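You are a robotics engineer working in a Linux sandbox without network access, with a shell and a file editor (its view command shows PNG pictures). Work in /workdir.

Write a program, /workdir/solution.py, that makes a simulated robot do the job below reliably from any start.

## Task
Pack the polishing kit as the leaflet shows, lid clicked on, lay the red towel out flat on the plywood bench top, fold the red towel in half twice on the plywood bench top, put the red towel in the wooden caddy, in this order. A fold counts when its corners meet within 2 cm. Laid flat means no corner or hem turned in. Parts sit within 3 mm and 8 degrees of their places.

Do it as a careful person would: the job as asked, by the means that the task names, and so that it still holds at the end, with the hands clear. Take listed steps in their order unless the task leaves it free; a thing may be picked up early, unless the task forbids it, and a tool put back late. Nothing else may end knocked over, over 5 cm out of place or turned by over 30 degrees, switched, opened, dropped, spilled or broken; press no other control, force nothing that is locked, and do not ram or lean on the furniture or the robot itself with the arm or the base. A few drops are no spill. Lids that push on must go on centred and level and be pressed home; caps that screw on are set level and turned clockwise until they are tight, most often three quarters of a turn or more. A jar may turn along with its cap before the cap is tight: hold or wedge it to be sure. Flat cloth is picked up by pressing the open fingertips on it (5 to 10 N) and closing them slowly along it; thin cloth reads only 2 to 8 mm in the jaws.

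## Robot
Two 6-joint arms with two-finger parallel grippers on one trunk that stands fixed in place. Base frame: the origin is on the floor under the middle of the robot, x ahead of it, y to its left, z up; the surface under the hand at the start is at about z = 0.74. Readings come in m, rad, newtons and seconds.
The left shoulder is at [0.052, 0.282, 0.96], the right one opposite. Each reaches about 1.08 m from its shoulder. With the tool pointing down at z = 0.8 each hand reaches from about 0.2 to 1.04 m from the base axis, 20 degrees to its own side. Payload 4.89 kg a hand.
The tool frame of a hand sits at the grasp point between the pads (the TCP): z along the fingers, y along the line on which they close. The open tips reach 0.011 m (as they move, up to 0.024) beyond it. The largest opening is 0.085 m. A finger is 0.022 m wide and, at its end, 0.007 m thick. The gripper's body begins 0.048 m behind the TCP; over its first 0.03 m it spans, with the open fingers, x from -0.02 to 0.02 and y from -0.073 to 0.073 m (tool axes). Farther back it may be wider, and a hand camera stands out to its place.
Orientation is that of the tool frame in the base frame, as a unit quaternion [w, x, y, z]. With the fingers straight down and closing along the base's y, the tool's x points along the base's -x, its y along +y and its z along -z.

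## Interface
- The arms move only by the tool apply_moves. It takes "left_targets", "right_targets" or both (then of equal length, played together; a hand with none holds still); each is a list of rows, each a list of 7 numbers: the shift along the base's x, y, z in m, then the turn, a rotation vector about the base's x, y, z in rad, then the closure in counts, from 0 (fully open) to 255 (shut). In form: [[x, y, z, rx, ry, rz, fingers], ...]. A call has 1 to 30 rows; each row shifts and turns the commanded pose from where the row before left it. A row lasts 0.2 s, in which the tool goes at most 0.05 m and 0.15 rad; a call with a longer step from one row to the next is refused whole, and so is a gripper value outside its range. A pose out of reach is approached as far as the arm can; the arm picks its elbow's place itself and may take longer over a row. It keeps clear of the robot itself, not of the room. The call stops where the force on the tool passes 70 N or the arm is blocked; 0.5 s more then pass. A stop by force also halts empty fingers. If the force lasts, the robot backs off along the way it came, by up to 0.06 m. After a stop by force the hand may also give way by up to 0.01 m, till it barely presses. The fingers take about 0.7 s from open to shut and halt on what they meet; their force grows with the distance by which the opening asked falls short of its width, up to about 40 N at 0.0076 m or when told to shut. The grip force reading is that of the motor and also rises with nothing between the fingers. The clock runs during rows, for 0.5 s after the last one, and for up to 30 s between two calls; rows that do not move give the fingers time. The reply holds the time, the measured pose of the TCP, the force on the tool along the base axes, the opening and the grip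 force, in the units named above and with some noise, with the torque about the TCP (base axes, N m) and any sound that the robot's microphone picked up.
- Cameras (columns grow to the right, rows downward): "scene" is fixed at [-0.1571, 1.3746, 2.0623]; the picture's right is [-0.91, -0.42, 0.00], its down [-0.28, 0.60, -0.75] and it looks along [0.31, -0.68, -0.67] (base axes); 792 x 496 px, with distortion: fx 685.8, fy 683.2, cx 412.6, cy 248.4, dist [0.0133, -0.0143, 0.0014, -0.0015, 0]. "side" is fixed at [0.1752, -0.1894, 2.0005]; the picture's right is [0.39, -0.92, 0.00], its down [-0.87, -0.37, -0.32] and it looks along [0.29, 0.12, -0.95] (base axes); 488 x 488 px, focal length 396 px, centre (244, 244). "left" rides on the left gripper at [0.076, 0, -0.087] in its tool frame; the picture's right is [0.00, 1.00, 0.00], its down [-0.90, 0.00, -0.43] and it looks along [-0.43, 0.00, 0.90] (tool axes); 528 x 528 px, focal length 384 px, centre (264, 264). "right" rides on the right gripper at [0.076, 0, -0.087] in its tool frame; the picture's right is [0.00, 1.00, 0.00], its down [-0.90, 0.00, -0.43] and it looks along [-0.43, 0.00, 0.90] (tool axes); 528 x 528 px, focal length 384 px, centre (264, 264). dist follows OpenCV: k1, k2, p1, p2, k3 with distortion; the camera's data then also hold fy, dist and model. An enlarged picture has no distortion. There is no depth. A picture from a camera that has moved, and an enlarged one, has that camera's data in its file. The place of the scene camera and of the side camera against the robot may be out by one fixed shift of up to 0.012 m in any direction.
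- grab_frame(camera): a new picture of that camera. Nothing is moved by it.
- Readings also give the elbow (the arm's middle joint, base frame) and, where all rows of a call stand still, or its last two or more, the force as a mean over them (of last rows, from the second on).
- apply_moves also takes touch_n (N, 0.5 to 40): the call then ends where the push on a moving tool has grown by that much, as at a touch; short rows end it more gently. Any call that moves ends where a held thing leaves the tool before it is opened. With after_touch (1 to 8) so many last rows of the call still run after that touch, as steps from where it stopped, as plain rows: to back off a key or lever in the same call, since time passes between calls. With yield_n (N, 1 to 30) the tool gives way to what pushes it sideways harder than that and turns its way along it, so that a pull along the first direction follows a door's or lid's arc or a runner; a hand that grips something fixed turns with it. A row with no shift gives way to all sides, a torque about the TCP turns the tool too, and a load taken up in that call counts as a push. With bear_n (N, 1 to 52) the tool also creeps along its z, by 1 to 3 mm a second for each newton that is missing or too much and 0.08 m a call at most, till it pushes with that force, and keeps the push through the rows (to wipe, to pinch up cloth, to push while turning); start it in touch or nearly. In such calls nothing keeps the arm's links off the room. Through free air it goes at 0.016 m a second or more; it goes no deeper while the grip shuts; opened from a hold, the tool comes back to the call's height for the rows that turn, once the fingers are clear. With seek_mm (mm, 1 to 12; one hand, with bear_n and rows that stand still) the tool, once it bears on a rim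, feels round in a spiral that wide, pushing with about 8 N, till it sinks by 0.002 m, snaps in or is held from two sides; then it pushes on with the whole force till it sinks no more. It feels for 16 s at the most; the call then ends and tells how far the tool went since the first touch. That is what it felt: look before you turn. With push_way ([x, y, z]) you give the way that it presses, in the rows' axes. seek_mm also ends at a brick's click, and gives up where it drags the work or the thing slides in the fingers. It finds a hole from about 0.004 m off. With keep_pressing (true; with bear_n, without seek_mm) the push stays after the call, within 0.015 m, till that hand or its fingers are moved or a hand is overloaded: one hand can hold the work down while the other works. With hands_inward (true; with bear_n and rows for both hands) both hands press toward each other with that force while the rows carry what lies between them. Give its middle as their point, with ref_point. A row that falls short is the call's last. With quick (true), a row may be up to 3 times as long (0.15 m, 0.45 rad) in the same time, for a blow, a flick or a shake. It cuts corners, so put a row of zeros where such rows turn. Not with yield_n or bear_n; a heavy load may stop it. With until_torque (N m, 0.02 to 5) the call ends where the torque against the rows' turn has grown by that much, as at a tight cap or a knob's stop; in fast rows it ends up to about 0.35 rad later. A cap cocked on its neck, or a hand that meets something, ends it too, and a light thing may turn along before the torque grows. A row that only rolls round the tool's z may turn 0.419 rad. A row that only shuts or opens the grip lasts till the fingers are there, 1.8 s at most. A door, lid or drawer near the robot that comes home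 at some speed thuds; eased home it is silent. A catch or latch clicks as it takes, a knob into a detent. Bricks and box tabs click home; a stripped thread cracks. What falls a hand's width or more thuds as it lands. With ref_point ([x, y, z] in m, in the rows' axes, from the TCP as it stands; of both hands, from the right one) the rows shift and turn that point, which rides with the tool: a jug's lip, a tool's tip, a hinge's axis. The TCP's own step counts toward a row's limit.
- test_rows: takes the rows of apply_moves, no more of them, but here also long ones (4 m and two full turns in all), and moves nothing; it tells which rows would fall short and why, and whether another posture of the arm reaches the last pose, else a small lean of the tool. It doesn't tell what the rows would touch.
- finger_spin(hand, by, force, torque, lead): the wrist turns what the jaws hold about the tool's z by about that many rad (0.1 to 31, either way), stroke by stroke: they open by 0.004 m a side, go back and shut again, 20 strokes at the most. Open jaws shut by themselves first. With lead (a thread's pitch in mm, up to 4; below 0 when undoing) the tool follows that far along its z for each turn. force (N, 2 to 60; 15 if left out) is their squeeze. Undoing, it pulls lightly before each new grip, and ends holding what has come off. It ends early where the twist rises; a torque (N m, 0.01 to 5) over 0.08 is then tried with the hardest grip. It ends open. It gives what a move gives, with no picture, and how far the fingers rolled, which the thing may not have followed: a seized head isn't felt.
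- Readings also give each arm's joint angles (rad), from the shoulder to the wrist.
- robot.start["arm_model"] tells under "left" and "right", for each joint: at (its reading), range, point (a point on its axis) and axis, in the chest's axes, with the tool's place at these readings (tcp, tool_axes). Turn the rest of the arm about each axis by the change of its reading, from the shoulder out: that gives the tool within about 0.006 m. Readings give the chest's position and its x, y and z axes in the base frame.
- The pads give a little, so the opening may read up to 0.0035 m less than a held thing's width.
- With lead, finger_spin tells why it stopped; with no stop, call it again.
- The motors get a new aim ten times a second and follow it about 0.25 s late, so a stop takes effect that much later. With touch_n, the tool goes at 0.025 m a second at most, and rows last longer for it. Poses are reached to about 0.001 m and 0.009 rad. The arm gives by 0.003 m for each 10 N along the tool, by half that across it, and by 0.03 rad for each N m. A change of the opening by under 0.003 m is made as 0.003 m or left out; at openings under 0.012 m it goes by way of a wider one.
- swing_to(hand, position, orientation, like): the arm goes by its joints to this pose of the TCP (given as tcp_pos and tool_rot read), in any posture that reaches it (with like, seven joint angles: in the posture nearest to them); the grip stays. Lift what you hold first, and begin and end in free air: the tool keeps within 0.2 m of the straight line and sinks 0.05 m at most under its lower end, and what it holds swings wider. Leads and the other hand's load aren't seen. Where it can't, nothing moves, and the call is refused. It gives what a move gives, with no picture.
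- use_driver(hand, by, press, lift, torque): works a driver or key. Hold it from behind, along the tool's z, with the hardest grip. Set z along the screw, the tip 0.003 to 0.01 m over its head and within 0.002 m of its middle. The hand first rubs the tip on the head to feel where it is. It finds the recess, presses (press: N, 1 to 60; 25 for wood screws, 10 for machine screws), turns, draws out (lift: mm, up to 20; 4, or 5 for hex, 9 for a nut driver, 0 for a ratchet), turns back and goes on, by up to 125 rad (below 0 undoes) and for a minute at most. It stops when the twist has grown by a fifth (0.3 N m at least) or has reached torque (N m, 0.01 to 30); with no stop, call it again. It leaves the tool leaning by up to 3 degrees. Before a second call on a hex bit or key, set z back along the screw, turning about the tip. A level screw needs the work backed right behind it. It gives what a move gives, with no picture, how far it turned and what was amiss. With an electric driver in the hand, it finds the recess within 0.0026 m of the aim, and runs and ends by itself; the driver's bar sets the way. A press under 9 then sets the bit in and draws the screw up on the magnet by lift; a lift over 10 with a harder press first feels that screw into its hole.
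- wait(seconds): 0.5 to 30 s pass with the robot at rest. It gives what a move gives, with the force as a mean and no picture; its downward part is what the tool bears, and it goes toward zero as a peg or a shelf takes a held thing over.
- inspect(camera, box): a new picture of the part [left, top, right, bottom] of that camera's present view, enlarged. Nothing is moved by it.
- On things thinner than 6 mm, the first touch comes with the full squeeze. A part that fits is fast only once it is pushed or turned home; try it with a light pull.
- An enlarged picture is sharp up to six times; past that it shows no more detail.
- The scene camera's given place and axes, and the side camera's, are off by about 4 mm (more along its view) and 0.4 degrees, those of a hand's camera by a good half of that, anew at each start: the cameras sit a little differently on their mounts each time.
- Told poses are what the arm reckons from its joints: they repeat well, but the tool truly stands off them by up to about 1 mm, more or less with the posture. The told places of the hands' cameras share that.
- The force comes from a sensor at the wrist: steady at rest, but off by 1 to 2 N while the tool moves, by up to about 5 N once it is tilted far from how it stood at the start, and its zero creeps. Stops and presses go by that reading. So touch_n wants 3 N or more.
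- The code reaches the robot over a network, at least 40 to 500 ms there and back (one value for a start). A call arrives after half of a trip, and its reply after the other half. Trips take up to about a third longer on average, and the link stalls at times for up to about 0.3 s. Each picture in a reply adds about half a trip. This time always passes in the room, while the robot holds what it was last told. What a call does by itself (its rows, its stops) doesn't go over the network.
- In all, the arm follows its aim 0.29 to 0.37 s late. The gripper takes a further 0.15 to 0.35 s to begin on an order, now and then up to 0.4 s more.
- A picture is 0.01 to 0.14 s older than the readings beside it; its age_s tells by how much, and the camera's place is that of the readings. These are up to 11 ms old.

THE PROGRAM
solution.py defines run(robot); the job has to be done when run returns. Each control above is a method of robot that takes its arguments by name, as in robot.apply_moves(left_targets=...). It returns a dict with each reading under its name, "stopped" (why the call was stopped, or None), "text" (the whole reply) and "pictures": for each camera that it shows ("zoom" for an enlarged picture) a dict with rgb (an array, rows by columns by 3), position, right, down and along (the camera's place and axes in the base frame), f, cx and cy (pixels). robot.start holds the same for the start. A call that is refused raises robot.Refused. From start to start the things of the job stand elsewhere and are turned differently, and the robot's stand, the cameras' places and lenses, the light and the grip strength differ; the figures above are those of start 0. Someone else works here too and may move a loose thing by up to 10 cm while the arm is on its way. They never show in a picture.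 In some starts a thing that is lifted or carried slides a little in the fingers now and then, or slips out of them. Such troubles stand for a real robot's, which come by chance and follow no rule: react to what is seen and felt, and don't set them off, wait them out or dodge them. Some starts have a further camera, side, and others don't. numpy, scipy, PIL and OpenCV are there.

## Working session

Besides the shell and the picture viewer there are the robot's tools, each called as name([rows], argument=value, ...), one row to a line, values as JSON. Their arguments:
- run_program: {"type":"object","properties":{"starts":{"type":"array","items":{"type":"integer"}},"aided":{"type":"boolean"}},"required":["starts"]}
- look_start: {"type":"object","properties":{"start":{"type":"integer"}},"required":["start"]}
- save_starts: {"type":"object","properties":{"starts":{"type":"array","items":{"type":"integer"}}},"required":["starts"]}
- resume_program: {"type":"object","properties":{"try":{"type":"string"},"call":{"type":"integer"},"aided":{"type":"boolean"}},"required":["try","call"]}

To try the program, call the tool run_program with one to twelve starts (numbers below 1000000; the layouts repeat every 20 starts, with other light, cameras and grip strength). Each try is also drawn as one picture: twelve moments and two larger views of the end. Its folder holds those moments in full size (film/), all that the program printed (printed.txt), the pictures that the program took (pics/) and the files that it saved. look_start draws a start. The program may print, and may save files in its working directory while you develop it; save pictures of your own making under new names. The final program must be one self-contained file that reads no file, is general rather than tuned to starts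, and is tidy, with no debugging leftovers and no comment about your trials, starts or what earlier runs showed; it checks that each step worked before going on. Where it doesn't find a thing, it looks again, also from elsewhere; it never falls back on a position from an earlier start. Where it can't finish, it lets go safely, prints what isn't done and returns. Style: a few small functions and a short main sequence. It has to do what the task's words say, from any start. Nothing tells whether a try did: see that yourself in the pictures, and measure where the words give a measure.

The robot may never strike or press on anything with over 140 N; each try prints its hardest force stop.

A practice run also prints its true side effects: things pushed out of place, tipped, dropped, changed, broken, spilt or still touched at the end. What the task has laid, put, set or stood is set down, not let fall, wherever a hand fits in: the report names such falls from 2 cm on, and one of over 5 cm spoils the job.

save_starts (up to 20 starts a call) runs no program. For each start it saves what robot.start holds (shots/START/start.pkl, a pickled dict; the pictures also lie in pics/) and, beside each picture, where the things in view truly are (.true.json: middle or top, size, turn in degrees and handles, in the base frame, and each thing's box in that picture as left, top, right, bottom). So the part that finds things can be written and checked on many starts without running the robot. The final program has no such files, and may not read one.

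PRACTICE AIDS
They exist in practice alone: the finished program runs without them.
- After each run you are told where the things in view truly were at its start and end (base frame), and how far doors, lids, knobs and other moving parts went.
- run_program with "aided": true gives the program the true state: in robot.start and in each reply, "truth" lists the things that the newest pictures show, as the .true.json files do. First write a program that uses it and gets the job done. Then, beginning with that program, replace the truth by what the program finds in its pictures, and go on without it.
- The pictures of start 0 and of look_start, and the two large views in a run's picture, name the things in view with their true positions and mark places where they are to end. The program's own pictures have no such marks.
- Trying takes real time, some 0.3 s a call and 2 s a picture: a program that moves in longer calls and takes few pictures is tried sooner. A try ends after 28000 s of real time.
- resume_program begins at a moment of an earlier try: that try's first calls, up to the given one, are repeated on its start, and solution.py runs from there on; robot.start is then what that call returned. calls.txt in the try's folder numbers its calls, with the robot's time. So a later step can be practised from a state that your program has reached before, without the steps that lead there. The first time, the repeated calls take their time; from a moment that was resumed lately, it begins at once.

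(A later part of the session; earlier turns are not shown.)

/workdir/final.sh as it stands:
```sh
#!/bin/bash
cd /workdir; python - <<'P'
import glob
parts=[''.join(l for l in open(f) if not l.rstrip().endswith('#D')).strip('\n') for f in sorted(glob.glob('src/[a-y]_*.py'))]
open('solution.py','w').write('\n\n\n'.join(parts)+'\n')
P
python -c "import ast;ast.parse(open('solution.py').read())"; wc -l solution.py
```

run_program(starts=[20,21,22,24,25,27,28,31,34,37], aided=true)

```text
start 20: the program ran to its end; ended at 429 s after 198 calls; force stops 0; side effects: kit caddy is still touched; picture: runs/085_start20/film.png
truly, at the start (base frame, m): wooden caddy middle [0.595, -0.324, 0.755], turned -96.0 degrees; wax tin middle [0.707, -0.134, 0.755], turned -45.0 degrees; round waxing brush middle [0.563, -0.15, 0.776], turned -95.0 degrees; phial of polish middle [0.395, -0.145, 0.776], turned -18.0 degrees; carnauba stick middle [0.437, -0.082, 0.765], turned 133.0 degrees; tin lid middle [0.604, -0.01, 0.745], turned 83.0 degrees; red towel middle [0.523, 0.196, 0.744], its own corners [[0.484, 0.167, 0.742], [0.386, 0.011, 0.741], [0.522, 0.238, 0.742], [0.672, 0.373, 0.741]], 68% lying open; plywood bench top top [0.69, 0.015, 0.74], turned -90.0 degrees; wooden caddy top [0.559, -0.32, 0.745], turned -96.0 degrees; leaflet middle [0.907, -0.102, 0.873], turned -88.0 degrees
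truly, at the end (base frame, m): wooden caddy middle [0.594, -0.324, 0.755], turned -96.0 degrees; wax tin middle [0.714, -0.26, 0.767], turned -2.0 degrees; round waxing brush middle [0.707, -0.322, 0.788], turned 21.0 degrees; phial of polish middle [0.519, -0.223, 0.759], turned 84.0 degrees; carnauba stick middle [0.437, -0.082, 0.765], turned 133.0 degrees; tin lid middle [0.714, -0.26, 0.779], turned -8.0 degrees; red towel middle [0.523, 0.196, 0.744], its own corners [[0.484, 0.167, 0.742], [0.386, 0.011, 0.741], [0.522, 0.238, 0.742], [0.672, 0.373, 0.741]], 68% lying open; plywood bench top top [0.69, 0.015, 0.74], turned -90.0 degrees; wooden caddy top [0.558, -0.32, 0.745], turned -96.0 degrees; leaflet middle [0.907, -0.102, 0.873], turned -88.0 degrees
FAILED 198 ['the way down to the phial is blocked', 'the way down to the phial is blocked', 'the way down to the phial is blocked']

start 21: the program ran to its end; ended at 853 s after 379 calls; force stops 0; side effects: none; picture: runs/085_start21/film.png
truly, at the start (base frame, m): wooden caddy middle [0.749, -0.358, 0.755], turned -2.0 degrees; wax tin middle [0.777, -0.127, 0.755], turned -88.0 degrees; round waxing brush middle [0.739, -0.043, 0.776], turned 24.0 degrees; phial of polish middle [0.56, -0.261, 0.776], turned -47.0 degrees; carnauba stick middle [0.521, -0.15, 0.765], turned 50.0 degrees; tin lid middle [0.668, -0.132, 0.745], turned -139.0 degrees; red towel middle [0.634, 0.195, 0.744], its own corners [[0.594, 0.166, 0.742], [0.493, 0.013, 0.741], [0.634, 0.237, 0.742], [0.787, 0.369, 0.741]], 68% lying open; plywood bench top top [0.79, -0.035, 0.74], turned -90.0 degrees; wooden caddy top [0.748, -0.395, 0.745], turned -2.0 degrees
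truly, at the end (base frame, m): wooden caddy middle [0.748, -0.359, 0.755], turned -1.0 degrees; wax tin middle [0.674, -0.245, 0.767], turned 71.0 degrees; round waxing brush middle [0.736, -0.247, 0.788], turned 77.0 degrees; phial of polish middle [0.791, -0.248, 0.788], turned 23.0 degrees; carnauba stick middle [0.839, -0.249, 0.777], turned 146.0 degrees; tin lid middle [0.674, -0.245, 0.78], turned 87.0 degrees; red towel middle [0.634, 0.195, 0.744], its own corners [[0.594, 0.166, 0.742], [0.493, 0.013, 0.741], [0.634, 0.237, 0.742], [0.787, 0.369, 0.741]], 68% lying open; plywood bench top top [0.79, -0.035, 0.74], turned -90.0 degrees; wooden caddy top [0.747, -0.396, 0.745], turned -1.0 degrees; leaflet middle [1.002, -0.188, 0.873], turned -87.0 degrees
OK ['the wax tin is not where it was']

start 22: the program ran to its end; ended at 1025 s after 464 calls; force stops 0; side effects: kit lid is still touched; picture: runs/085_start22/film.png
truly, at the start (base frame, m): wooden caddy middle [0.619, -0.336, 0.755], turned 6.0 degrees; wax tin middle [0.819, 0.041, 0.755], turned 124.0 degrees; round waxing brush middle [0.794, -0.154, 0.776], turned 0.0 degrees; phial of polish middle [0.518, -0.114, 0.776], turned -86.0 degrees; carnauba stick middle [0.698, 0.013, 0.765], turned -165.0 degrees; tin lid middle [0.837, -0.061, 0.745], turned -80.0 degrees; red towel middle [0.689, 0.226, 0.744], its own corners [[0.65, 0.197, 0.742], [0.552, 0.041, 0.741], [0.688, 0.268, 0.742], [0.838, 0.403, 0.741]], 68% lying open; plywood bench top top [0.79, 0.015, 0.74], turned -90.0 degrees; wooden caddy top [0.623, -0.373, 0.745], turned 6.0 degrees
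truly, at the end (base frame, m): wooden caddy middle [0.62, -0.335, 0.755], turned 6.0 degrees; wax tin middle [0.532, -0.231, 0.767], turned 159.0 degrees; round waxing brush middle [0.794, -0.154, 0.776], turned 0.0 degrees; phial of polish middle [0.469, -0.073, 0.754], turned -144.0 degrees; carnauba stick middle [0.698, 0.013, 0.765], turned -165.0 degrees; tin lid middle [0.533, -0.23, 0.831], turned -133.0 degrees; red towel middle [0.689, 0.226, 0.744], its own corners [[0.65, 0.197, 0.742], [0.552, 0.041, 0.741], [0.688, 0.268, 0.742], [0.838, 0.403, 0.741]], 68% lying open; plywood bench top top [0.79, 0.015, 0.74], turned -90.0 degrees; wooden caddy top [0.624, -0.372, 0.745], turned 6.0 degrees
FAILED 464 ['the wax tin is not where it was', 'the tin lid does not sit in its place', 'the tin lid does not go in', 'the tin lid does not sit in its place', 'the tin lid does not sit in its place', 'the tin lid is not where it was', 'the tin lid does not sit in its place', 'the tin lid does not sit in its place', 'the tin lid does not sit in its place']

start 24: the program ran to its end; ended at 630 s after 305 calls; force stops 0; side effects: none; picture: runs/085_start24/film.png
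truly, at the start (base frame, m): wooden caddy middle [0.716, -0.373, 0.755], turned -19.0 degrees; wax tin middle [0.83, 0.025, 0.755], turned 1.0 degrees; round waxing brush middle [0.836, -0.128, 0.776], turned 125.0 degrees; phial of polish middle [0.553, -0.058, 0.776], turned 73.0 degrees; carnauba stick middle [0.531, -0.13, 0.765], turned -7.0 degrees; tin lid middle [0.749, -0.127, 0.745], turned -69.0 degrees; red towel middle [0.682, 0.221, 0.744], its own corners [[0.639, 0.197, 0.742], [0.52, 0.057, 0.741], [0.687, 0.262, 0.742], [0.854, 0.375, 0.741]], 68% lying open; plywood bench top top [0.84, 0.015, 0.74], turned -90.0 degrees; wooden caddy top [0.704, -0.408, 0.745], turned -19.0 degrees
truly, at the end (base frame, m): wooden caddy middle [0.719, -0.377, 0.755], turned -19.0 degrees; wax tin middle [0.683, -0.246, 0.767], turned -53.0 degrees; round waxing brush middle [0.741, -0.266, 0.788], turned 67.0 degrees; phial of polish middle [0.793, -0.284, 0.788], turned 30.0 degrees; carnauba stick middle [0.839, -0.299, 0.777], turned -30.0 degrees; tin lid middle [0.683, -0.246, 0.779], turned -115.0 degrees; red towel middle [0.682, 0.221, 0.744], its own corners [[0.639, 0.197, 0.742], [0.52, 0.057, 0.741], [0.687, 0.262, 0.742], [0.854, 0.375, 0.741]], 68% lying open; plywood bench top top [0.84, 0.015, 0.74], turned -90.0 degrees; wooden caddy top [0.707, -0.412, 0.745], turned -19.0 degrees; leaflet middle [1.053, -0.139, 0.873], turned -89.0 degrees
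OK ['the wax tin does not sit in its place']

start 25: the program ran to its end; ended at 767 s after 317 calls; force stops 0; side effects: none; picture: runs/085_start25/film.png
truly, at the start (base frame, m): wooden caddy middle [0.76, -0.482, 0.755], turned 88.0 degrees; wax tin middle [0.897, -0.293, 0.755], turned 104.0 degrees; round waxing brush middle [0.717, -0.243, 0.776], turned -179.0 degrees; phial of polish middle [0.826, -0.101, 0.776], turned -154.0 degrees; carnauba stick middle [0.705, -0.17, 0.765], turned -142.0 degrees; tin lid middle [0.85, -0.202, 0.745], turned -47.0 degrees; red towel middle [0.768, 0.095, 0.744], its own corners [[0.722, 0.076, 0.742], [0.589, -0.051, 0.741], [0.777, 0.136, 0.742], [0.955, 0.231, 0.741]], 68% lying open; plywood bench top top [0.89, -0.135, 0.74], turned -90.0 degrees; wooden caddy top [0.797, -0.484, 0.745], turned 88.0 degrees
truly, at the end (base frame, m): wooden caddy middle [0.758, -0.482, 0.755], turned 87.0 degrees; wax tin middle [0.642, -0.552, 0.767], turned -136.0 degrees; round waxing brush middle [0.717, -0.243, 0.776], turned -179.0 degrees; phial of polish middle [0.826, -0.101, 0.776], turned -154.0 degrees; carnauba stick middle [0.705, -0.17, 0.765], turned -142.0 degrees; tin lid middle [0.724, -0.627, 0.745], turned -57.0 degrees; red towel middle [0.768, 0.095, 0.744], its own corners [[0.722, 0.076, 0.742], [0.589, -0.051, 0.741], [0.777, 0.136, 0.742], [0.955, 0.231, 0.741]], 68% lying open; plywood bench top top [0.89, -0.135, 0.74], turned -90.0 degrees; wooden caddy top [0.795, -0.484, 0.745], turned 87.0 degrees
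FAILED 317 ['the tin lid does not sit in its place', 'the tin lid is not where it was', 'the tin lid does not sit in its place', 'the tin lid is not where it was', 'the tin lid is not where it was', 'the tin lid is not where it was']

start 27: the program ran to its end; ended at 1206 s after 506 calls; force stops 0; side effects: none; picture: runs/085_start27/film.png
truly, at the start (base frame, m): wooden caddy middle [0.691, -0.268, 0.755], turned -91.0 degrees; wax tin middle [0.771, -0.012, 0.755], turned 172.0 degrees; round waxing brush middle [0.864, -0.079, 0.776], turned -67.0 degrees; phial of polish middle [0.599, -0.038, 0.776], turned 176.0 degrees; carnauba stick middle [0.666, -0.062, 0.765], turned 42.0 degrees; tin lid middle [0.766, -0.098, 0.745], turned 88.0 degrees; red towel middle [0.695, 0.205, 0.744], its own corners [[0.653, 0.179, 0.742], [0.539, 0.035, 0.741], [0.698, 0.246, 0.742], [0.861, 0.365, 0.741]], 68% lying open; plywood bench top top [0.84, 0.015, 0.74], turned -90.0 degrees; wooden caddy top [0.654, -0.268, 0.745], turned -91.0 degrees
truly, at the end (base frame, m): wooden caddy middle [0.691, -0.268, 0.755], turned -91.0 degrees; wax tin middle [0.806, -0.193, 0.767], turned -167.0 degrees; round waxing brush middle [0.803, -0.257, 0.788], turned -84.0 degrees; phial of polish middle [0.802, -0.311, 0.788], turned 167.0 degrees; carnauba stick middle [0.696, -0.054, 0.765], turned 172.0 degrees; tin lid middle [0.806, -0.193, 0.779], turned 18.0 degrees; red towel middle [0.695, 0.205, 0.744], its own corners [[0.653, 0.179, 0.742], [0.539, 0.035, 0.741], [0.698, 0.246, 0.742], [0.861, 0.365, 0.741]], 68% lying open; plywood bench top top [0.84, 0.015, 0.74], turned -90.0 degrees; wooden caddy top [0.654, -0.267, 0.745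], turned -91.0 degrees; leaflet middle [1.058, -0.077, 0.873], turned -92.0 degrees
FAILED 506 ['the tin lid does not sit in its place', 'the tin lid is not where it was', 'the tin lid does not sit in its place', 'the tin lid is not where it was', 'the tin lid does not sit in its place', 'the tin lid does not sit in its place']

start 28: the program ran to its end; ended at 528 s after 269 calls; force stops 0; side effects: kit stick is still touched; picture: runs/085_start28/film.png
truly, at the start (base frame, m): wooden caddy middle [0.721, -0.292, 0.755], turned 104.0 degrees; wax tin middle [0.878, -0.03, 0.755], turned -172.0 degrees; round waxing brush middle [0.534, -0.042, 0.776], turned -161.0 degrees; phial of polish middle [0.717, 0.006, 0.776], turned 72.0 degrees; carnauba stick middle [0.634, -0.023, 0.765], turned -69.0 degrees; tin lid middle [0.731, -0.092, 0.745], turned 98.0 degrees; red towel middle [0.719, 0.257, 0.744], its own corners [[0.676, 0.234, 0.742], [0.555, 0.096, 0.741], [0.725, 0.299, 0.742], [0.893, 0.409, 0.741]], 67% lying open; plywood bench top top [0.84, 0.015, 0.74], turned -90.0 degrees; wooden caddy top [0.757, -0.283, 0.745], turned 104.0 degrees
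truly, at the end (base frame, m): wooden caddy middle [0.72, -0.29, 0.755], turned 104.0 degrees; wax tin middle [0.63, -0.391, 0.767], turned -107.0 degrees; round waxing brush middle [0.614, -0.33, 0.788], turned 164.0 degrees; phial of polish middle [0.647, -0.046, 0.754], turned 142.0 degrees; carnauba stick middle [0.634, -0.023, 0.765], turned -69.0 degrees; tin lid middle [0.63, -0.391, 0.779], turned -133.0 degrees; red towel middle [0.719, 0.257, 0.744], its own corners [[0.676, 0.234, 0.742], [0.555, 0.096, 0.741], [0.725, 0.299, 0.742], [0.893, 0.409, 0.741]], 67% lying open; plywood bench top top [0.84, 0.015, 0.74], turned -90.0 degrees; wooden caddy top [0.756, -0.281, 0.745], turned 104.0 degrees; leaflet middle [1.041, -0.075, 0.873], turned -95.0 degrees
FAILED 269 ['the wax tin does not sit in its place', 'the way down to the phial is blocked', 'the way down to the phial is blocked', 'the way down to the phial is blocked']

start 31: the program ran to its end; ended at 592 s after 275 calls; force stops 0; side effects: none; picture: runs/085_start31/film.png
truly, at the start (base frame, m): wooden caddy middle [0.684, -0.364, 0.755], turned -31.0 degrees; wax tin middle [0.761, -0.022, 0.755], turned -90.0 degrees; round waxing brush middle [0.59, -0.05, 0.776], turned 129.0 degrees; phial of polish middle [0.5, -0.086, 0.776], turned -31.0 degrees; carnauba stick middle [0.521, -0.033, 0.765], turned -73.0 degrees; tin lid middle [0.789, -0.107, 0.745], turned 138.0 degrees; red towel middle [0.668, 0.239, 0.744], its own corners [[0.622, 0.222, 0.742], [0.485, 0.099, 0.741], [0.678, 0.28, 0.742], [0.859, 0.37, 0.741]], 68% lying open; plywood bench top top [0.79, 0.015, 0.74], turned -90.0 degrees; wooden caddy top [0.665, -0.396, 0.745], turned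 -31.0 degrees
truly, at the end (base frame, m): wooden caddy middle [0.683, -0.362, 0.755], turned -31.0 degrees; wax tin middle [0.675, -0.226, 0.767], turned -82.0 degrees; round waxing brush middle [0.728, -0.258, 0.788], turned 36.0 degrees; phial of polish middle [0.776, -0.286, 0.788], turned -122.0 degrees; carnauba stick middle [0.818, -0.311, 0.777], turned -132.0 degrees; tin lid middle [0.675, -0.226, 0.779], turned 118.0 degrees; red towel middle [0.668, 0.239, 0.744], its own corners [[0.622, 0.222, 0.742], [0.485, 0.099, 0.741], [0.678, 0.28, 0.742], [0.859, 0.37, 0.741]], 68% lying open; plywood bench top top [0.79, 0.015, 0.74], turned -90.0 degrees; wooden caddy top [0.665, -0.394, 0.745], turned -31.0 degrees; leaflet middle [1.024, -0.18, 0.873], turned -89.0 degrees
OK ['the wax tin is not where it was']

start 34: the program ran to its end; ended at 867 s after 446 calls; force stops 0; side effects: none; picture: runs/085_start34/film.png
truly, at the start (base frame, m): wooden caddy middle [0.575, -0.339, 0.755], turned -116.0 degrees; wax tin middle [0.695, -0.104, 0.755], turned 71.0 degrees; round waxing brush middle [0.612, 0.009, 0.776], turned -165.0 degrees; phial of polish middle [0.433, -0.056, 0.776], turned 111.0 degrees; carnauba stick middle [0.387, 0.111, 0.765], turned 179.0 degrees; tin lid middle [0.568, -0.09, 0.745], turned -49.0 degrees; red towel middle [0.577, 0.262, 0.744], its own corners [[0.532, 0.242, 0.742], [0.403, 0.112, 0.741], [0.586, 0.303, 0.742], [0.761, 0.402, 0.741]], 68% lying open; plywood bench top top [0.69, 0.015, 0.74], turned -90.0 degrees; wooden caddy top [0.542, -0.323, 0.745], turned -116.0 degrees; leaflet middle [0.893, -0.034, 0.873], turned -91.0 degrees
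truly, at the end (base frame, m): wooden caddy middle [0.575, -0.339, 0.755], turned -116.0 degrees; wax tin middle [0.71, -0.32, 0.767], turned 68.0 degrees; round waxing brush middle [0.681, -0.376, 0.788], turned -55.0 degrees; phial of polish middle [0.656, -0.425, 0.788], turned 62.0 degrees; carnauba stick middle [0.635, -0.469, 0.777], turned 33.0 degrees; tin lid middle [0.71, -0.32, 0.779], turned 131.0 degrees; red towel middle [0.577, 0.262, 0.744], its own corners [[0.532, 0.242, 0.742], [0.403, 0.112, 0.741], [0.586, 0.303, 0.742], [0.761, 0.402, 0.741]], 68% lying open; plywood bench top top [0.69, 0.015, 0.74], turned -90.0 degrees; wooden caddy top [0.541, -0.322, 0.745], turned -116.0 degrees
OK ['the tin lid does not sit in its place', 'the tin lid is not where it was']

start 37: the program ran to its end; ended at 269 s after 150 calls; force stops 0; side effects: none; picture: runs/085_start37/film.png
truly, at the start (base frame, m): wooden caddy middle [0.683, -0.376, 0.755], turned 18.0 degrees; wax tin middle [0.778, -0.049, 0.755], turned -3.0 degrees; round waxing brush middle [0.584, -0.07, 0.776], turned -38.0 degrees; phial of polish middle [0.485, -0.049, 0.776], turned -170.0 degrees; carnauba stick middle [0.6, -0.148, 0.765], turned -24.0 degrees; tin lid middle [0.693, -0.005, 0.745], turned 99.0 degrees; red towel middle [0.629, 0.244, 0.744], its own corners [[0.595, 0.209, 0.742], [0.524, 0.039, 0.741], [0.621, 0.285, 0.742], [0.746, 0.443, 0.741]], 68% lying open; plywood bench top top [0.79, 0.015, 0.74], turned -90.0 degrees; wooden caddy top [0.694, -0.411, 0.745], turned 18.0 degrees
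truly, at the end (base frame, m): wooden caddy middle [0.683, -0.376, 0.755], turned 18.0 degrees; wax tin middle [0.575, -0.293, 0.767], turned 45.0 degrees; round waxing brush middle [0.584, -0.07, 0.776], turned -38.0 degrees; phial of polish middle [0.485, -0.049, 0.776], turned -170.0 degrees; carnauba stick middle [0.6, -0.148, 0.765], turned -24.0 degrees; tin lid middle [0.673, -0.153, 0.745], turned 95.0 degrees; red towel middle [0.629, 0.244, 0.744], its own corners [[0.595, 0.209, 0.742], [0.524, 0.039, 0.741], [0.621, 0.285, 0.742], [0.746, 0.443, 0.741]], 68% lying open; plywood bench top top [0.79, 0.015, 0.74], turned -90.0 degrees; wooden caddy top [0.694, -0.411, 0.745], turned 18.0 degrees; leaflet middle [1.02, -0.098, 0.873], turned -91.0 degrees
FAILED 150 []
```

```bash
cd /workdir; for s in 22 25 37; do echo == $s; cut -c1-170 runs/085_start$s/log.txt | grep -v "track" | tail -50; done
```

```text
== 22
#25 DROP wax tin 19 21
#25 Trying again: the wax tin slipped out
#38 Trying again: the wax tin is not where it was
#54 DROP wax tin 5 7
#54 Trying again: the wax tin slipped out
#98 DROP tin lid 21 23
#98 Trying again: the tin lid slipped out
#110 pull tin lid [ 0.6  -0.17] [-0.11  0.99] [ 0.6  -0.17  0.77  1.68 -0.    0.  ]
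#130 DROP tin lid 7 9
#130 Trying again: the tin lid slipped out
#149 down tin lid 0.008
#150 seek tin lid [-0.2  0.6  8. ]
#157 ! apply_moves stopped in row 3 (right hand): the held thing left the tool; the commanded pose is now the measured one []
#159 Trying again: the tin lid does not sit in its place
#165 top tin lid 0.006
#182 aside [ 0.3 -0.  -2.1] [ 0.62 -0.07  0.76  0.4  -0.    0.  ]
#203 down tin lid 0.008
#204 seek tin lid [0.  0.6 8.1]
#204 Trying again: the tin lid does not go in
#208 aside [-0.3 -0.   0.5] [ 0.62 -0.07  0.76  0.2  -0.    0.  ]
#233 down tin lid 0.008
#234 seek tin lid [-0.   1.2  7.7]
#243 Trying again: the tin lid does not sit in its place
#255 pull tin lid [ 0.52 -0.17] [-0.11  0.99] [ 0.52 -0.18  0.77 -1.46 -0.    0.  ]
#283 down tin lid 0.008
#284 seek tin lid [0.2 1.4 7.7]
#293 Trying again: the tin lid does not sit in its place
#306 Trying again: the tin lid is not where it was
#337 down tin lid 0.008
#338 seek tin lid [-0.   0.6  7.4]
#347 Trying again: the tin lid does not sit in its place
#376 aside [-0.1 -0.1 -1.9] [ 0.6  -0.09  0.76  0.8  -0.    0.  ]
#402 down tin lid 0.008
#403 seek tin lid [-0.5  0.7  7.8]
#412 Trying again: the tin lid does not sit in its place
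#424 pull tin lid [ 0.52 -0.17] [-0.11  0.99] [ 0.52 -0.18  0.77 -1.46 -0.    0.  ]
#454 down tin lid 0.008
#455 seek tin lid [0.1 1.3 7.5]
#464 Trying again: the tin lid does not sit in its place
== 25
#25 DROP wax tin 23 25
#25 Trying again: the wax tin slipped out
#41 DROP wax tin 6 7
#41 Trying again: the wax tin slipped out
#60 aside [-0.2  0.1  4.4] [ 0.67 -0.3   0.78 -2.2  -0.2   0.  ]
#81 down wax tin 0.012
#82 ! apply_moves stopped in row 2 (right hand): it sank and bears again, or is held from two sides; the commanded pose is now the measured one []
#82 seek wax tin [-0.4 -1.2  0.1]
#103 DROP tin lid 15 17
#103 Trying again: the tin lid slipped out
#115 pull tin lid [ 0.76 -0.35] [0.05 1.  ] [ 0.76 -0.35  0.77  1.52 -0.    0.  ]
#138 DROP tin lid 19 21
#138 Trying again: the tin lid slipped out
#159 aside [-0.   0.2  4.8] [ 0.66 -0.31  0.76  1.4  -0.2   0.  ]
#180 inhand tin lid 0.573 [ 0.7 -4.7  0.1] true [3.3 1.  0.6] [11.]
#181 down tin lid 0.008
#182 seek tin lid [0.6 0.  8. ]
#191 Trying again: the tin lid does not sit in its place
#210 aside [ 0.6  0.3 -1.3] [ 0.66 -0.31  0.76 -1.6   0.3   0.  ]
#224 Trying again: the tin lid is not where it was
#242 inhand tin lid 0.801 [-1.7  1.6  0.3] true [ 2.4  0.1 -1. ] [11.]
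#243 down tin lid 0.008
#244 seek tin lid [0.2 0.6 7.6]
#253 Trying again: the tin lid does not sit in its place
#259 top tin lid 0.004
#266 Trying again: the tin lid is not where it was
#278 pull tin lid [ 0.72 -0.61] [-0.02 -1.  ] [ 0.72 -0.6   0.77  1.55  0.3   0.  ]
#301 Trying again: the tin lid is not where it was
#317 Trying again: the tin lid is not where it was
== 37
#22 DROP wax tin 15 17
#22 Trying again: the wax tin slipped out
#39 DROP wax tin 10 12
#39 Trying again: the wax tin slipped out
#57 aside [-0.1  0.3  4.7] [ 0.69 -0.13  0.78  0.   -0.    0.  ]
#98 DROP tin lid 18 20
#98 Trying again: the tin lid slipped out
#112 ! apply_moves stopped in row 3 (right hand): the held thing left the tool; the commanded pose is now the measured one []
#112 Trying again: the tin lid slipped out
#131 aside [-0.2 -0.1  3.1] [ 0.71 -0.11  0.76 -0.6  -0.    0.  ]
#150 DROP tin lid 7 9
#150 Trying again: the tin lid slipped out
```

```bash
cd /workdir && for s in 20 28; do echo == $s; cut -c1-170 runs/085_start$s/log.txt | tail -22; done; echo == 27;  cut -c1-170 runs/085_start27/log.txt | grep -v track | head -50
```

```text
== 20
#131 Trying again: the brush slipped out
#139 track brush 0.596 [-0.8  0.   0. ]
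#141 track brush 0.558 [0.2 0.5 0. ]
#144 track brush 0.440 [4.  2.7 0. ]
#148 inhand brush 0.493 [-3.9  1.3 -0. ] true [ 0.  -0.3  0.3] [73.]
#160 track phial 0.694 [0.9 0.8 0. ]
#162 track phial 0.722 [-0.1 -0.1  0. ]
#165 track phial 0.735 [-0.   0.2  0. ]
#168 DROP phial 9 11
#168 Trying again: the phial slipped out
#172 stand phial [ 0.48 -0.23  0.76] [1. 0. 0.] -0.011 [ 0.52 -0.23  0.77  0.   -0.    0.  ]
#174 track phial 0.423 [1.4 3.5 0. ]
#176 track phial 0.443 [-0.1  2.5  0. ]
#178 Trying again: the way down to the phial is blocked
#182 stand phial [ 0.48 -0.23  0.76] [1.   0.04 0.  ] -0.011 [ 0.52 -0.23  0.77  0.04 -0.    0.  ]
#184 track phial 0.411 [0.9 5.7 0. ]
#186 track phial 0.456 [0.2 0.6 0. ]
#188 Trying again: the way down to the phial is blocked
#192 stand phial [ 0.48 -0.22  0.76] [ 1.   -0.05  0.  ] -0.010 [ 0.52 -0.22  0.77 -0.05 -0.    0.  ]
#194 track phial 0.420 [0.7 0.8 0. ]
#196 track phial 0.444 [0.1 0.8 0. ]
#198 Trying again: the way down to the phial is blocked
== 28
#200 DROP brush 10 12
#200 Trying again: the brush slipped out
#208 track brush 0.676 [-1.4 -0.2  0. ]
#210 track brush 0.650 [-0.1 -0.1  0. ]
#213 track brush 0.521 [-0.6 -0.5  0. ]
#229 track phial 0.635 [-0.8  0.1  0. ]
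#231 track phial 0.668 [-0.7 -0.5  0. ]
#234 track phial 0.646 [-0.5 -0.1  0. ]
#237 DROP phial 6 8
#237 Trying again: the phial slipped out
#241 stand phial [ 0.67 -0.02  0.75] [-0.6 -0.8  0. ] -0.009 [ 0.65 -0.05  0.77  0.93 -0.    0.  ]
#243 track phial 0.608 [ 0.5 -1.   0. ]
#245 track phial 0.603 [ 0.3 -0.2  0. ]
#247 Trying again: the way down to the phial is blocked
#251 stand phial [ 0.67 -0.02  0.75] [-0.6 -0.8  0. ] -0.008 [ 0.65 -0.05  0.77  0.93 -0.    0.  ]
#253 track phial 0.607 [ 1.  -1.1  0. ]
#255 track phial 0.610 [ 0.2 -0.4  0. ]
#257 Trying again: the way down to the phial is blocked
#263 stand phial [ 0.67 -0.02  0.75] [-0.63 -0.78  0.  ] -0.011 [ 0.65 -0.04  0.77 -2.25 -0.    0.  ]
#265 track phial 0.567 [-0.6  0.3  0. ]
#267 track phial 0.573 [0.5 0.4 0. ]
#269 Trying again: the way down to the phial is blocked
== 27
#25 DROP wax tin 2 4
#25 Trying again: the wax tin slipped out
#42 DROP wax tin 3 5
#42 Trying again: the wax tin slipped out
#83 DROP tin lid 10 12
#83 Trying again: the tin lid slipped out
#95 pull tin lid [ 0.79 -0.14] [0.02 1.  ] [ 0.79 -0.14  0.77  1.55 -0.    0.  ]
#118 DROP tin lid 11 13
#118 Trying again: the tin lid slipped out
#142 down tin lid 0.008
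#143 seek tin lid [0.2 1.1 7.5]
#152 Trying again: the tin lid does not sit in its place
#165 Trying again: the tin lid is not where it was
#177 pull tin lid [ 0.86 -0.24] [ 1.   -0.02] [ 0.86 -0.24  0.77 -0.02 -0.    0.  ]
#180 ! apply_moves stopped in row 4 (right hand): the held thing left the tool; the commanded pose is now the measured one []
#200 down tin lid 0.008
#201 seek tin lid [0.1 1.  7.7]
#210 Trying again: the tin lid does not sit in its place
#223 Trying again: the tin lid is not where it was
#241 aside [-0.2 -0.6  4.4] [ 0.76 -0.01  0.76  0.8  -0.    0.  ]
#262 down tin lid 0.008
#263 seek tin lid [-0.2  1.5  7.8]
#272 Trying again: the tin lid does not sit in its place
#297 aside [ 0.1  0.4 -1.7] [ 0.76 -0.01  0.76  0.6  -0.    0.  ]
#318 down tin lid 0.008
#319 seek tin lid [0.1 0.7 7.9]
#328 Trying again: the tin lid does not sit in its place
#345 inhand tin lid 0.899 [ 0.4  0.8 -0.1] true [-2.7  0.1  0.7] [11.]
#346 ! apply_moves stopped in row 16 (right hand): the force on the tool changed by as much as was asked; the commanded pose now lies on the row's line, as far along as t
#369 DROP brush 5 7
#369 Trying again: the brush slipped out
#389 inhand brush 0.497 [-1.   0.8 -0. ] true [ 2.1 -0.7  0.6] [72.]
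#410 DROP phial 19 21
#410 Trying again: the phial slipped out
#414 stand phial [ 0.66 -0.3   0.76] [ 0.77 -0.64  0.  ] -0.077 [ 0.68 -0.32  0.77 -0.69 -0.1   0.  ]
#425 aside [-0.  -0.4 -0.1] [ 0.76 -0.02  0.77  2.2  -0.1   0.  ]
#429 stand phial [ 0.78 -0.04  0.75] [-0.6  0.8  0. ] 0.010 [ 0.75 -0.    0.77 -0.93 -0.5   0.  ]
#440 aside [-0.4  0.1  1.7] [ 0.76 -0.01  0.79 -1.    1.07  0.  ]
#483 DROP wax stick 13 15
#483 Trying again: the wax stick slipped out
#487 stand wax stick [ 0.69 -0.28  0.76] [-0.04  1.    0.  ] 0.010 [ 0.69 -0.24  0.77 -1.53 -0.5   0.  ]
#504 aside [ 0.5 -0.1 -0.3] [ 0.7  -0.04  0.77  1.6   1.07  0.  ]
```

```bash
cd /workdir
./final.sh; awk 'length>120' solution.py | wc -l
```

```text
1510 solution.py
0
```

run_program(starts=[70,71,72,73,74,75,76,77,78,79], aided=false)

```text
start 70: the program ran to its end; ended at 628 s after 308 calls; force stops 0; side effects: none; picture: runs/086_start70/film.png
truly, at the start (base frame, m): wooden caddy middle [0.634, -0.356, 0.755], turned 8.0 degrees; wax tin middle [0.715, -0.032, 0.755], turned 105.0 degrees; round waxing brush middle [0.514, -0.144, 0.776], turned 138.0 degrees; phial of polish middle [0.372, 0.093, 0.776], turned 69.0 degrees; carnauba stick middle [0.446, -0.052, 0.765], turned 125.0 degrees; tin lid middle [0.661, -0.138, 0.745], turned 99.0 degrees; red towel middle [0.558, 0.226, 0.744], its own corners [[0.532, 0.184, 0.742], [0.494, 0.005, 0.741], [0.543, 0.265, 0.742], [0.636, 0.444, 0.741]], 68% lying open; plywood bench top top [0.69, 0.015, 0.74], turned -90.0 degrees; wooden caddy top [0.639, -0.392, 0.745], turned 8.0 degrees; leaflet middle [0.907, -0.124, 0.873], turned -94.0 degrees
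truly, at the end (base frame, m): wooden caddy middle [0.634, -0.356, 0.755], turned 8.0 degrees; wax tin middle [0.543, -0.255, 0.767], turned 104.0 degrees; round waxing brush middle [0.605, -0.247, 0.788], turned 138.0 degrees; phial of polish middle [0.66, -0.239, 0.788], turned 69.0 degrees; carnauba stick middle [0.707, -0.233, 0.777], turned 125.0 degrees; tin lid middle [0.543, -0.255, 0.779], turned 167.0 degrees; red towel middle [0.641, -0.393, 0.748], its own corners [[0.725, -0.465, 0.754], [0.725, -0.461, 0.749], [0.723, -0.458, 0.746], [0.722, -0.459, 0.755]], 26% lying open; plywood bench top top [0.69, 0.015, 0.74], turned -90.0 degrees; wooden caddy top [0.639, -0.392, 0.745], turned 8.0 degrees

start 71: the program ran to its end; ended at 667 s after 292 calls; force stops 0; side effects: none; picture: runs/086_start71/film.png
truly, at the start (base frame, m): wooden caddy middle [0.684, -0.364, 0.755], turned -31.0 degrees; wax tin middle [0.761, -0.022, 0.755], turned -90.0 degrees; round waxing brush middle [0.59, -0.05, 0.776], turned 129.0 degrees; phial of polish middle [0.5, -0.086, 0.776], turned -31.0 degrees; carnauba stick middle [0.521, -0.033, 0.765], turned -73.0 degrees; tin lid middle [0.789, -0.107, 0.745], turned 138.0 degrees; red towel middle [0.668, 0.239, 0.744], its own corners [[0.622, 0.222, 0.742], [0.485, 0.099, 0.741], [0.678, 0.28, 0.742], [0.859, 0.37, 0.741]], 68% lying open; plywood bench top top [0.79, 0.015, 0.74], turned -90.0 degrees; wooden caddy top [0.665, -0.396, 0.745], turned -31.0 degrees
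truly, at the end (base frame, m): wooden caddy middle [0.684, -0.364, 0.755], turned -31.0 degrees; wax tin middle [0.676, -0.228, 0.767], turned -79.0 degrees; round waxing brush middle [0.729, -0.26, 0.788], turned 118.0 degrees; phial of polish middle [0.776, -0.289, 0.788], turned -78.0 degrees; carnauba stick middle [0.818, -0.314, 0.777], turned -96.0 degrees; tin lid middle [0.676, -0.228, 0.779], turned 138.0 degrees; red towel middle [0.664, -0.394, 0.75], its own corners [[0.773, -0.378, 0.749], [0.767, -0.371, 0.748], [0.77, -0.366, 0.746], [0.769, -0.374, 0.753]], 26% lying open; plywood bench top top [0.79, 0.015, 0.74], turned -90.0 degrees; wooden caddy top [0.665, -0.396, 0.745], turned -31.0 degrees

start 72: the program ran to its end; ended at 808 s after 351 calls; force stops 0; side effects: none; picture: runs/086_start72/film.png
truly, at the start (base frame, m): wooden caddy middle [0.763, -0.422, 0.755], turned -11.0 degrees; wax tin middle [0.854, -0.156, 0.755], turned 84.0 degrees; round waxing brush middle [0.613, -0.146, 0.776], turned -63.0 degrees; phial of polish middle [0.722, -0.199, 0.776], turned -74.0 degrees; carnauba stick middle [0.787, -0.038, 0.765], turned 78.0 degrees; tin lid middle [0.703, -0.065, 0.745], turned -180.0 degrees; red towel middle [0.733, 0.164, 0.744], its own corners [[0.695, 0.132, 0.742], [0.604, -0.027, 0.741], [0.731, 0.206, 0.742], [0.874, 0.347, 0.741]], 68% lying open; plywood bench top top [0.84, -0.035, 0.74], turned -90.0 degrees; wooden caddy top [0.756, -0.458, 0.745], turned -11.0 degrees
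truly, at the end (base frame, m): wooden caddy middle [0.763, -0.422, 0.755], turned -11.0 degrees; wax tin middle [0.709, -0.298, 0.767], turned 84.0 degrees; round waxing brush middle [0.771, -0.31, 0.788], turned -63.0 degrees; phial of polish middle [0.825, -0.32, 0.788], turned -79.0 degrees; carnauba stick middle [0.873, -0.33, 0.777], turned 79.0 degrees; tin lid middle [0.709, -0.298, 0.779], turned -179.0 degrees; red towel middle [0.685, 0.05, 0.761], its own corners [[0.706, 0.055, 0.741], [0.717, 0.149, 0.754], [0.723, 0.093, 0.741], [0.72, 0.028, 0.741]], 17% lying open; plywood bench top top [0.84, -0.035, 0.74], turned -90.0 degrees; wooden caddy top [0.755, -0.459, 0.745], turned -11.0 degrees
Trying again: a hand does not get to its place
Trying again: the hem does not lie flat between the fingers
Stopped: a hand does not get to its place. Not done: put the towel in the caddy

start 73: the program ran to its end; ended at 612 s after 289 calls; force stops 0; side effects: none; picture: runs/086_start73/film.png
truly, at the start (base frame, m): wooden caddy middle [0.678, -0.313, 0.755], turned -90.0 degrees; wax tin middle [0.824, -0.116, 0.755], turned -46.0 degrees; round waxing brush middle [0.561, -0.14, 0.776], turned -112.0 degrees; phial of polish middle [0.627, -0.086, 0.776], turned 107.0 degrees; carnauba stick middle [0.667, -0.155, 0.765], turned 68.0 degrees; tin lid middle [0.721, -0.086, 0.745], turned 87.0 degrees; red towel middle [0.69, 0.194, 0.744], its own corners [[0.659, 0.155, 0.742], [0.603, -0.02, 0.741], [0.678, 0.234, 0.742], [0.789, 0.402, 0.741]], 68% lying open; plywood bench top top [0.84, -0.035, 0.74], turned -90.0 degrees; wooden caddy top [0.641, -0.313, 0.745], turned -90.0 degrees
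truly, at the end (base frame, m): wooden caddy middle [0.678, -0.313, 0.755], turned -89.0 degrees; wax tin middle [0.789, -0.234, 0.767], turned -46.0 degrees; round waxing brush middle [0.789, -0.297, 0.788], turned 122.0 degrees; phial of polish middle [0.79, -0.352, 0.788], turned 27.0 degrees; carnauba stick middle [0.791, -0.4, 0.777], turned 80.0 degrees; tin lid middle [0.789, -0.234, 0.779], turned 88.0 degrees; red towel middle [0.639, -0.313, 0.749], its own corners [[0.717, -0.236, 0.751], [0.719, -0.238, 0.748], [0.721, -0.239, 0.746], [0.709, -0.235, 0.753]], 27% lying open; plywood bench top top [0.84, -0.035, 0.74], turned -90.0 degrees; wooden caddy top [0.641, -0.313, 0.745], turned -89.0 degrees

start 74: the program ran to its end; ended at 614 s after 291 calls; force stops 0; side effects: none; picture: runs/086_start74/film.png
truly, at the start (base frame, m): wooden caddy middle [0.575, -0.339, 0.755], turned -116.0 degrees; wax tin middle [0.695, -0.104, 0.755], turned 71.0 degrees; round waxing brush middle [0.612, 0.008, 0.776], turned -165.0 degrees; phial of polish middle [0.433, -0.056, 0.776], turned 111.0 degrees; carnauba stick middle [0.388, 0.11, 0.765], turned 179.0 degrees; tin lid middle [0.568, -0.09, 0.745], turned -49.0 degrees; red towel middle [0.577, 0.262, 0.744], its own corners [[0.533, 0.242, 0.742], [0.403, 0.112, 0.741], [0.586, 0.303, 0.742], [0.761, 0.402, 0.741]], 68% lying open; plywood bench top top [0.69, 0.015, 0.74], turned -90.0 degrees; wooden caddy top [0.542, -0.323, 0.745], turned -116.0 degrees; leaflet middle [0.893, -0.035, 0.873], turned -91.0 degrees
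truly, at the end (base frame, m): wooden caddy middle [0.574, -0.34, 0.755], turned -117.0 degrees; wax tin middle [0.709, -0.321, 0.767], turned 71.0 degrees; round waxing brush middle [0.681, -0.378, 0.788], turned -109.0 degrees; phial of polish middle [0.656, -0.426, 0.788], turned 8.0 degrees; carnauba stick middle [0.634, -0.47, 0.777], turned -112.0 degrees; tin lid middle [0.709, -0.321, 0.779], turned -49.0 degrees; red towel middle [0.539, -0.32, 0.751], its own corners [[0.643, -0.303, 0.749], [0.644, -0.298, 0.748], [0.647, -0.297, 0.746], [0.64, -0.287, 0.752]], 25% lying open; plywood bench top top [0.69, 0.015, 0.74], turned -90.0 degrees; wooden caddy top [0.541, -0.323, 0.745], turned -117.0 degrees

start 75: the program ran to its end; ended at 587 s after 282 calls; force stops 0; side effects: none; picture: runs/086_start75/film.png
truly, at the start (base frame, m): wooden caddy middle [0.723, -0.358, 0.755], turned -103.0 degrees; wax tin middle [0.846, -0.157, 0.755], turned 164.0 degrees; round waxing brush middle [0.76, -0.033, 0.776], turned 125.0 degrees; phial of polish middle [0.642, -0.089, 0.776], turned 41.0 degrees; carnauba stick middle [0.584, -0.157, 0.765], turned 52.0 degrees; tin lid middle [0.749, -0.114, 0.745], turned -14.0 degrees; red towel middle [0.735, 0.185, 0.744], its own corners [[0.7, 0.151, 0.742], [0.624, -0.017, 0.741], [0.728, 0.226, 0.742], [0.858, 0.381, 0.741]], 68% lying open; plywood bench top top [0.84, -0.035, 0.74], turned -90.0 degrees; wooden caddy top [0.687, -0.35, 0.745], turned -103.0 degrees
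truly, at the end (base frame, m): wooden caddy middle [0.722, -0.359, 0.755], turned -103.0 degrees; wax tin middle [0.849, -0.309, 0.767], turned 164.0 degrees; round waxing brush middle [0.834, -0.371, 0.788], turned -167.0 degrees; phial of polish middle [0.822, -0.424, 0.788], turned 98.0 degrees; carnauba stick middle [0.811, -0.47, 0.777], turned -28.0 degrees; tin lid middle [0.849, -0.309, 0.779], turned -62.0 degrees; red towel middle [0.686, -0.352, 0.748], its own corners [[0.78, -0.296, 0.749], [0.782, -0.301, 0.747], [0.784, -0.305, 0.746], [0.774, -0.293, 0.752]], 27% lying open; plywood bench top top [0.84, -0.035, 0.74], turned -90.0 degrees; wooden caddy top [0.686, -0.35, 0.745], turned -103.0 degrees

start 76: the program ran to its end; ended at 599 s after 291 calls; force stops 0; side effects: none; picture: runs/086_start76/film.png
truly, at the start (base frame, m): wooden caddy middle [0.582, -0.327, 0.755], turned -122.0 degrees; wax tin middle [0.688, -0.065, 0.755], turned -87.0 degrees; round waxing brush middle [0.526, -0.062, 0.776], turned 159.0 degrees; phial of polish middle [0.644, 0.077, 0.776], turned 157.0 degrees; carnauba stick middle [0.375, -0.044, 0.765], turned -132.0 degrees; tin lid middle [0.604, -0.084, 0.745], turned 119.0 degrees; red towel middle [0.553, 0.244, 0.744], its own corners [[0.521, 0.206, 0.742], [0.461, 0.032, 0.741], [0.542, 0.284, 0.742], [0.657, 0.45, 0.741]], 68% lying open; plywood bench top top [0.69, 0.015, 0.74], turned -90.0 degrees; wooden caddy top [0.551, -0.308, 0.745], turned -122.0 degrees; leaflet middle [0.898, -0.194, 0.873], turned -92.0 degrees
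truly, at the end (base frame, m): wooden caddy middle [0.583, -0.328, 0.755], turned -122.0 degrees; wax tin middle [0.719, -0.322, 0.767], turned -87.0 degrees; round waxing brush middle [0.685, -0.376, 0.788], turned -155.0 degrees; phial of polish middle [0.655, -0.422, 0.788], turned -146.0 degrees; carnauba stick middle [0.63, -0.463, 0.777], turned -74.0 degrees; tin lid middle [0.719, -0.322, 0.779], turned 119.0 degrees; red towel middle [0.552, -0.302, 0.749], its own corners [[0.66, -0.286, 0.753], [0.658, -0.285, 0.747], [0.659, -0.289, 0.747], [0.654, -0.282, 0.755]], 26% lying open; plywood bench top top [0.69, 0.015, 0.74], turned -90.0 degrees; wooden caddy top [0.551, -0.308, 0.745], turned -122.0 degrees

start 77: the program ran to its end; ended at 665 s after 333 calls; force stops 0; side effects: none; picture: runs/086_start77/film.png
truly, at the start (base frame, m): wooden caddy middle [0.683, -0.376, 0.755], turned 18.0 degrees; wax tin middle [0.778, -0.05, 0.755], turned -3.0 degrees; round waxing brush middle [0.584, -0.071, 0.776], turned -38.0 degrees; phial of polish middle [0.485, -0.05, 0.776], turned -170.0 degrees; carnauba stick middle [0.6, -0.148, 0.765], turned -24.0 degrees; tin lid middle [0.693, -0.005, 0.745], turned 99.0 degrees; red towel middle [0.629, 0.244, 0.744], its own corners [[0.595, 0.209, 0.742], [0.524, 0.039, 0.741], [0.621, 0.285, 0.742], [0.746, 0.443, 0.741]], 68% lying open; plywood bench top top [0.79, 0.015, 0.74], turned -90.0 degrees; wooden caddy top [0.694, -0.412, 0.745], turned 18.0 degrees
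truly, at the end (base frame, m): wooden caddy middle [0.682, -0.375, 0.755], turned 18.0 degrees; wax tin middle [0.575, -0.292, 0.767], turned 13.0 degrees; round waxing brush middle [0.634, -0.273, 0.788], turned -27.0 degrees; phial of polish middle [0.687, -0.256, 0.788], turned -170.0 degrees; carnauba stick middle [0.733, -0.241, 0.777], turned -13.0 degrees; tin lid middle [0.575, -0.292, 0.779], turned 99.0 degrees; red towel middle [0.699, -0.403, 0.749], its own corners [[0.792, -0.462, 0.75], [0.795, -0.457, 0.747], [0.793, -0.46, 0.746], [0.787, -0.46, 0.754]], 26% lying open; plywood bench top top [0.79, 0.015, 0.74], turned -90.0 degrees; wooden caddy top [0.693, -0.411, 0.745], turned 18.0 degrees
Trying again: the wax tin slipped out
Trying again: the wax tin is not where it was

start 78: the program ran to its end; ended at 693 s after 296 calls; force stops 0; side effects: none; picture: runs/086_start78/film.png
truly, at the start (base frame, m): wooden caddy middle [0.805, -0.443, 0.755], turned 3.0 degrees; wax tin middle [0.924, -0.167, 0.755], turned 14.0 degrees; round waxing brush middle [0.576, 0.003, 0.777], turned 155.0 degrees; phial of polish middle [0.798, -0.087, 0.776], turned -38.0 degrees; carnauba stick middle [0.703, -0.177, 0.765], turned 173.0 degrees; tin lid middle [0.823, -0.211, 0.745], turned -101.0 degrees; red towel middle [0.753, 0.157, 0.744], its own corners [[0.71, 0.135, 0.742], [0.585, -0.003, 0.741], [0.759, 0.199, 0.742], [0.929, 0.307, 0.741]], 67% lying open; plywood bench top top [0.89, -0.085, 0.74], turned -90.0 degrees; wooden caddy top [0.807, -0.48, 0.745], turned 3.0 degrees
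truly, at the end (base frame, m): wooden caddy middle [0.805, -0.443, 0.755], turned 3.0 degrees; wax tin middle [0.722, -0.335, 0.767], turned 15.0 degrees; round waxing brush middle [0.784, -0.331, 0.788], turned 154.0 degrees; phial of polish middle [0.839, -0.329, 0.788], turned -43.0 degrees; carnauba stick middle [0.887, -0.326, 0.777], turned 173.0 degrees; tin lid middle [0.722, -0.335, 0.779], turned -55.0 degrees; red towel middle [0.809, -0.479, 0.749], its own corners [[0.877, -0.56, 0.751], [0.886, -0.553, 0.749], [0.887, -0.557, 0.746], [0.883, -0.554, 0.753]], 27% lying open; plywood bench top top [0.89, -0.085, 0.74], turned -90.0 degrees; wooden caddy top [0.807, -0.48, 0.745], turned 3.0 degrees
Trying again: the brush is not in the hand

start 79: the program ran to its end; ended at 675 s after 324 calls; force stops 0; side effects: none; picture: runs/086_start79/film.png
truly, at the start (base frame, m): wooden caddy middle [0.667, -0.377, 0.755], turned 23.0 degrees; wax tin middle [0.714, 0.014, 0.755], turned -94.0 degrees; round waxing brush middle [0.522, -0.031, 0.776], turned -92.0 degrees; phial of polish middle [0.481, -0.14, 0.776], turned 170.0 degrees; carnauba stick middle [0.776, -0.119, 0.765], turned -22.0 degrees; tin lid middle [0.812, -0.054, 0.745], turned 85.0 degrees; red towel middle [0.653, 0.262, 0.744], its own corners [[0.607, 0.244, 0.742], [0.471, 0.121, 0.741], [0.663, 0.303, 0.742], [0.843, 0.394, 0.741]], 68% lying open; plywood bench top top [0.79, 0.015, 0.74], turned -90.0 degrees; wooden caddy top [0.681, -0.411, 0.745], turned 23.0 degrees; leaflet middle [1.001, -0.21, 0.873], turned -96.0 degrees
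truly, at the end (base frame, m): wooden caddy middle [0.666, -0.377, 0.755], turned 23.0 degrees; wax tin middle [0.553, -0.304, 0.767], turned -93.0 degrees; round waxing brush middle [0.61, -0.279, 0.788], turned -81.0 degrees; phial of polish middle [0.661, -0.258, 0.788], turned -178.0 degrees; carnauba stick middle [0.705, -0.239, 0.777], turned -11.0 degrees; tin lid middle [0.553, -0.304, 0.779], turned 62.0 degrees; red towel middle [0.681, -0.412, 0.75], its own corners [[0.593, -0.365, 0.75], [0.582, -0.368, 0.749], [0.575, -0.369, 0.746], [0.581, -0.376, 0.754]], 27% lying open; plywood bench top top [0.79, 0.015, 0.74], turned -90.0 degrees; wooden caddy top [0.681, -0.411, 0.745], turned 23.0 degrees
```

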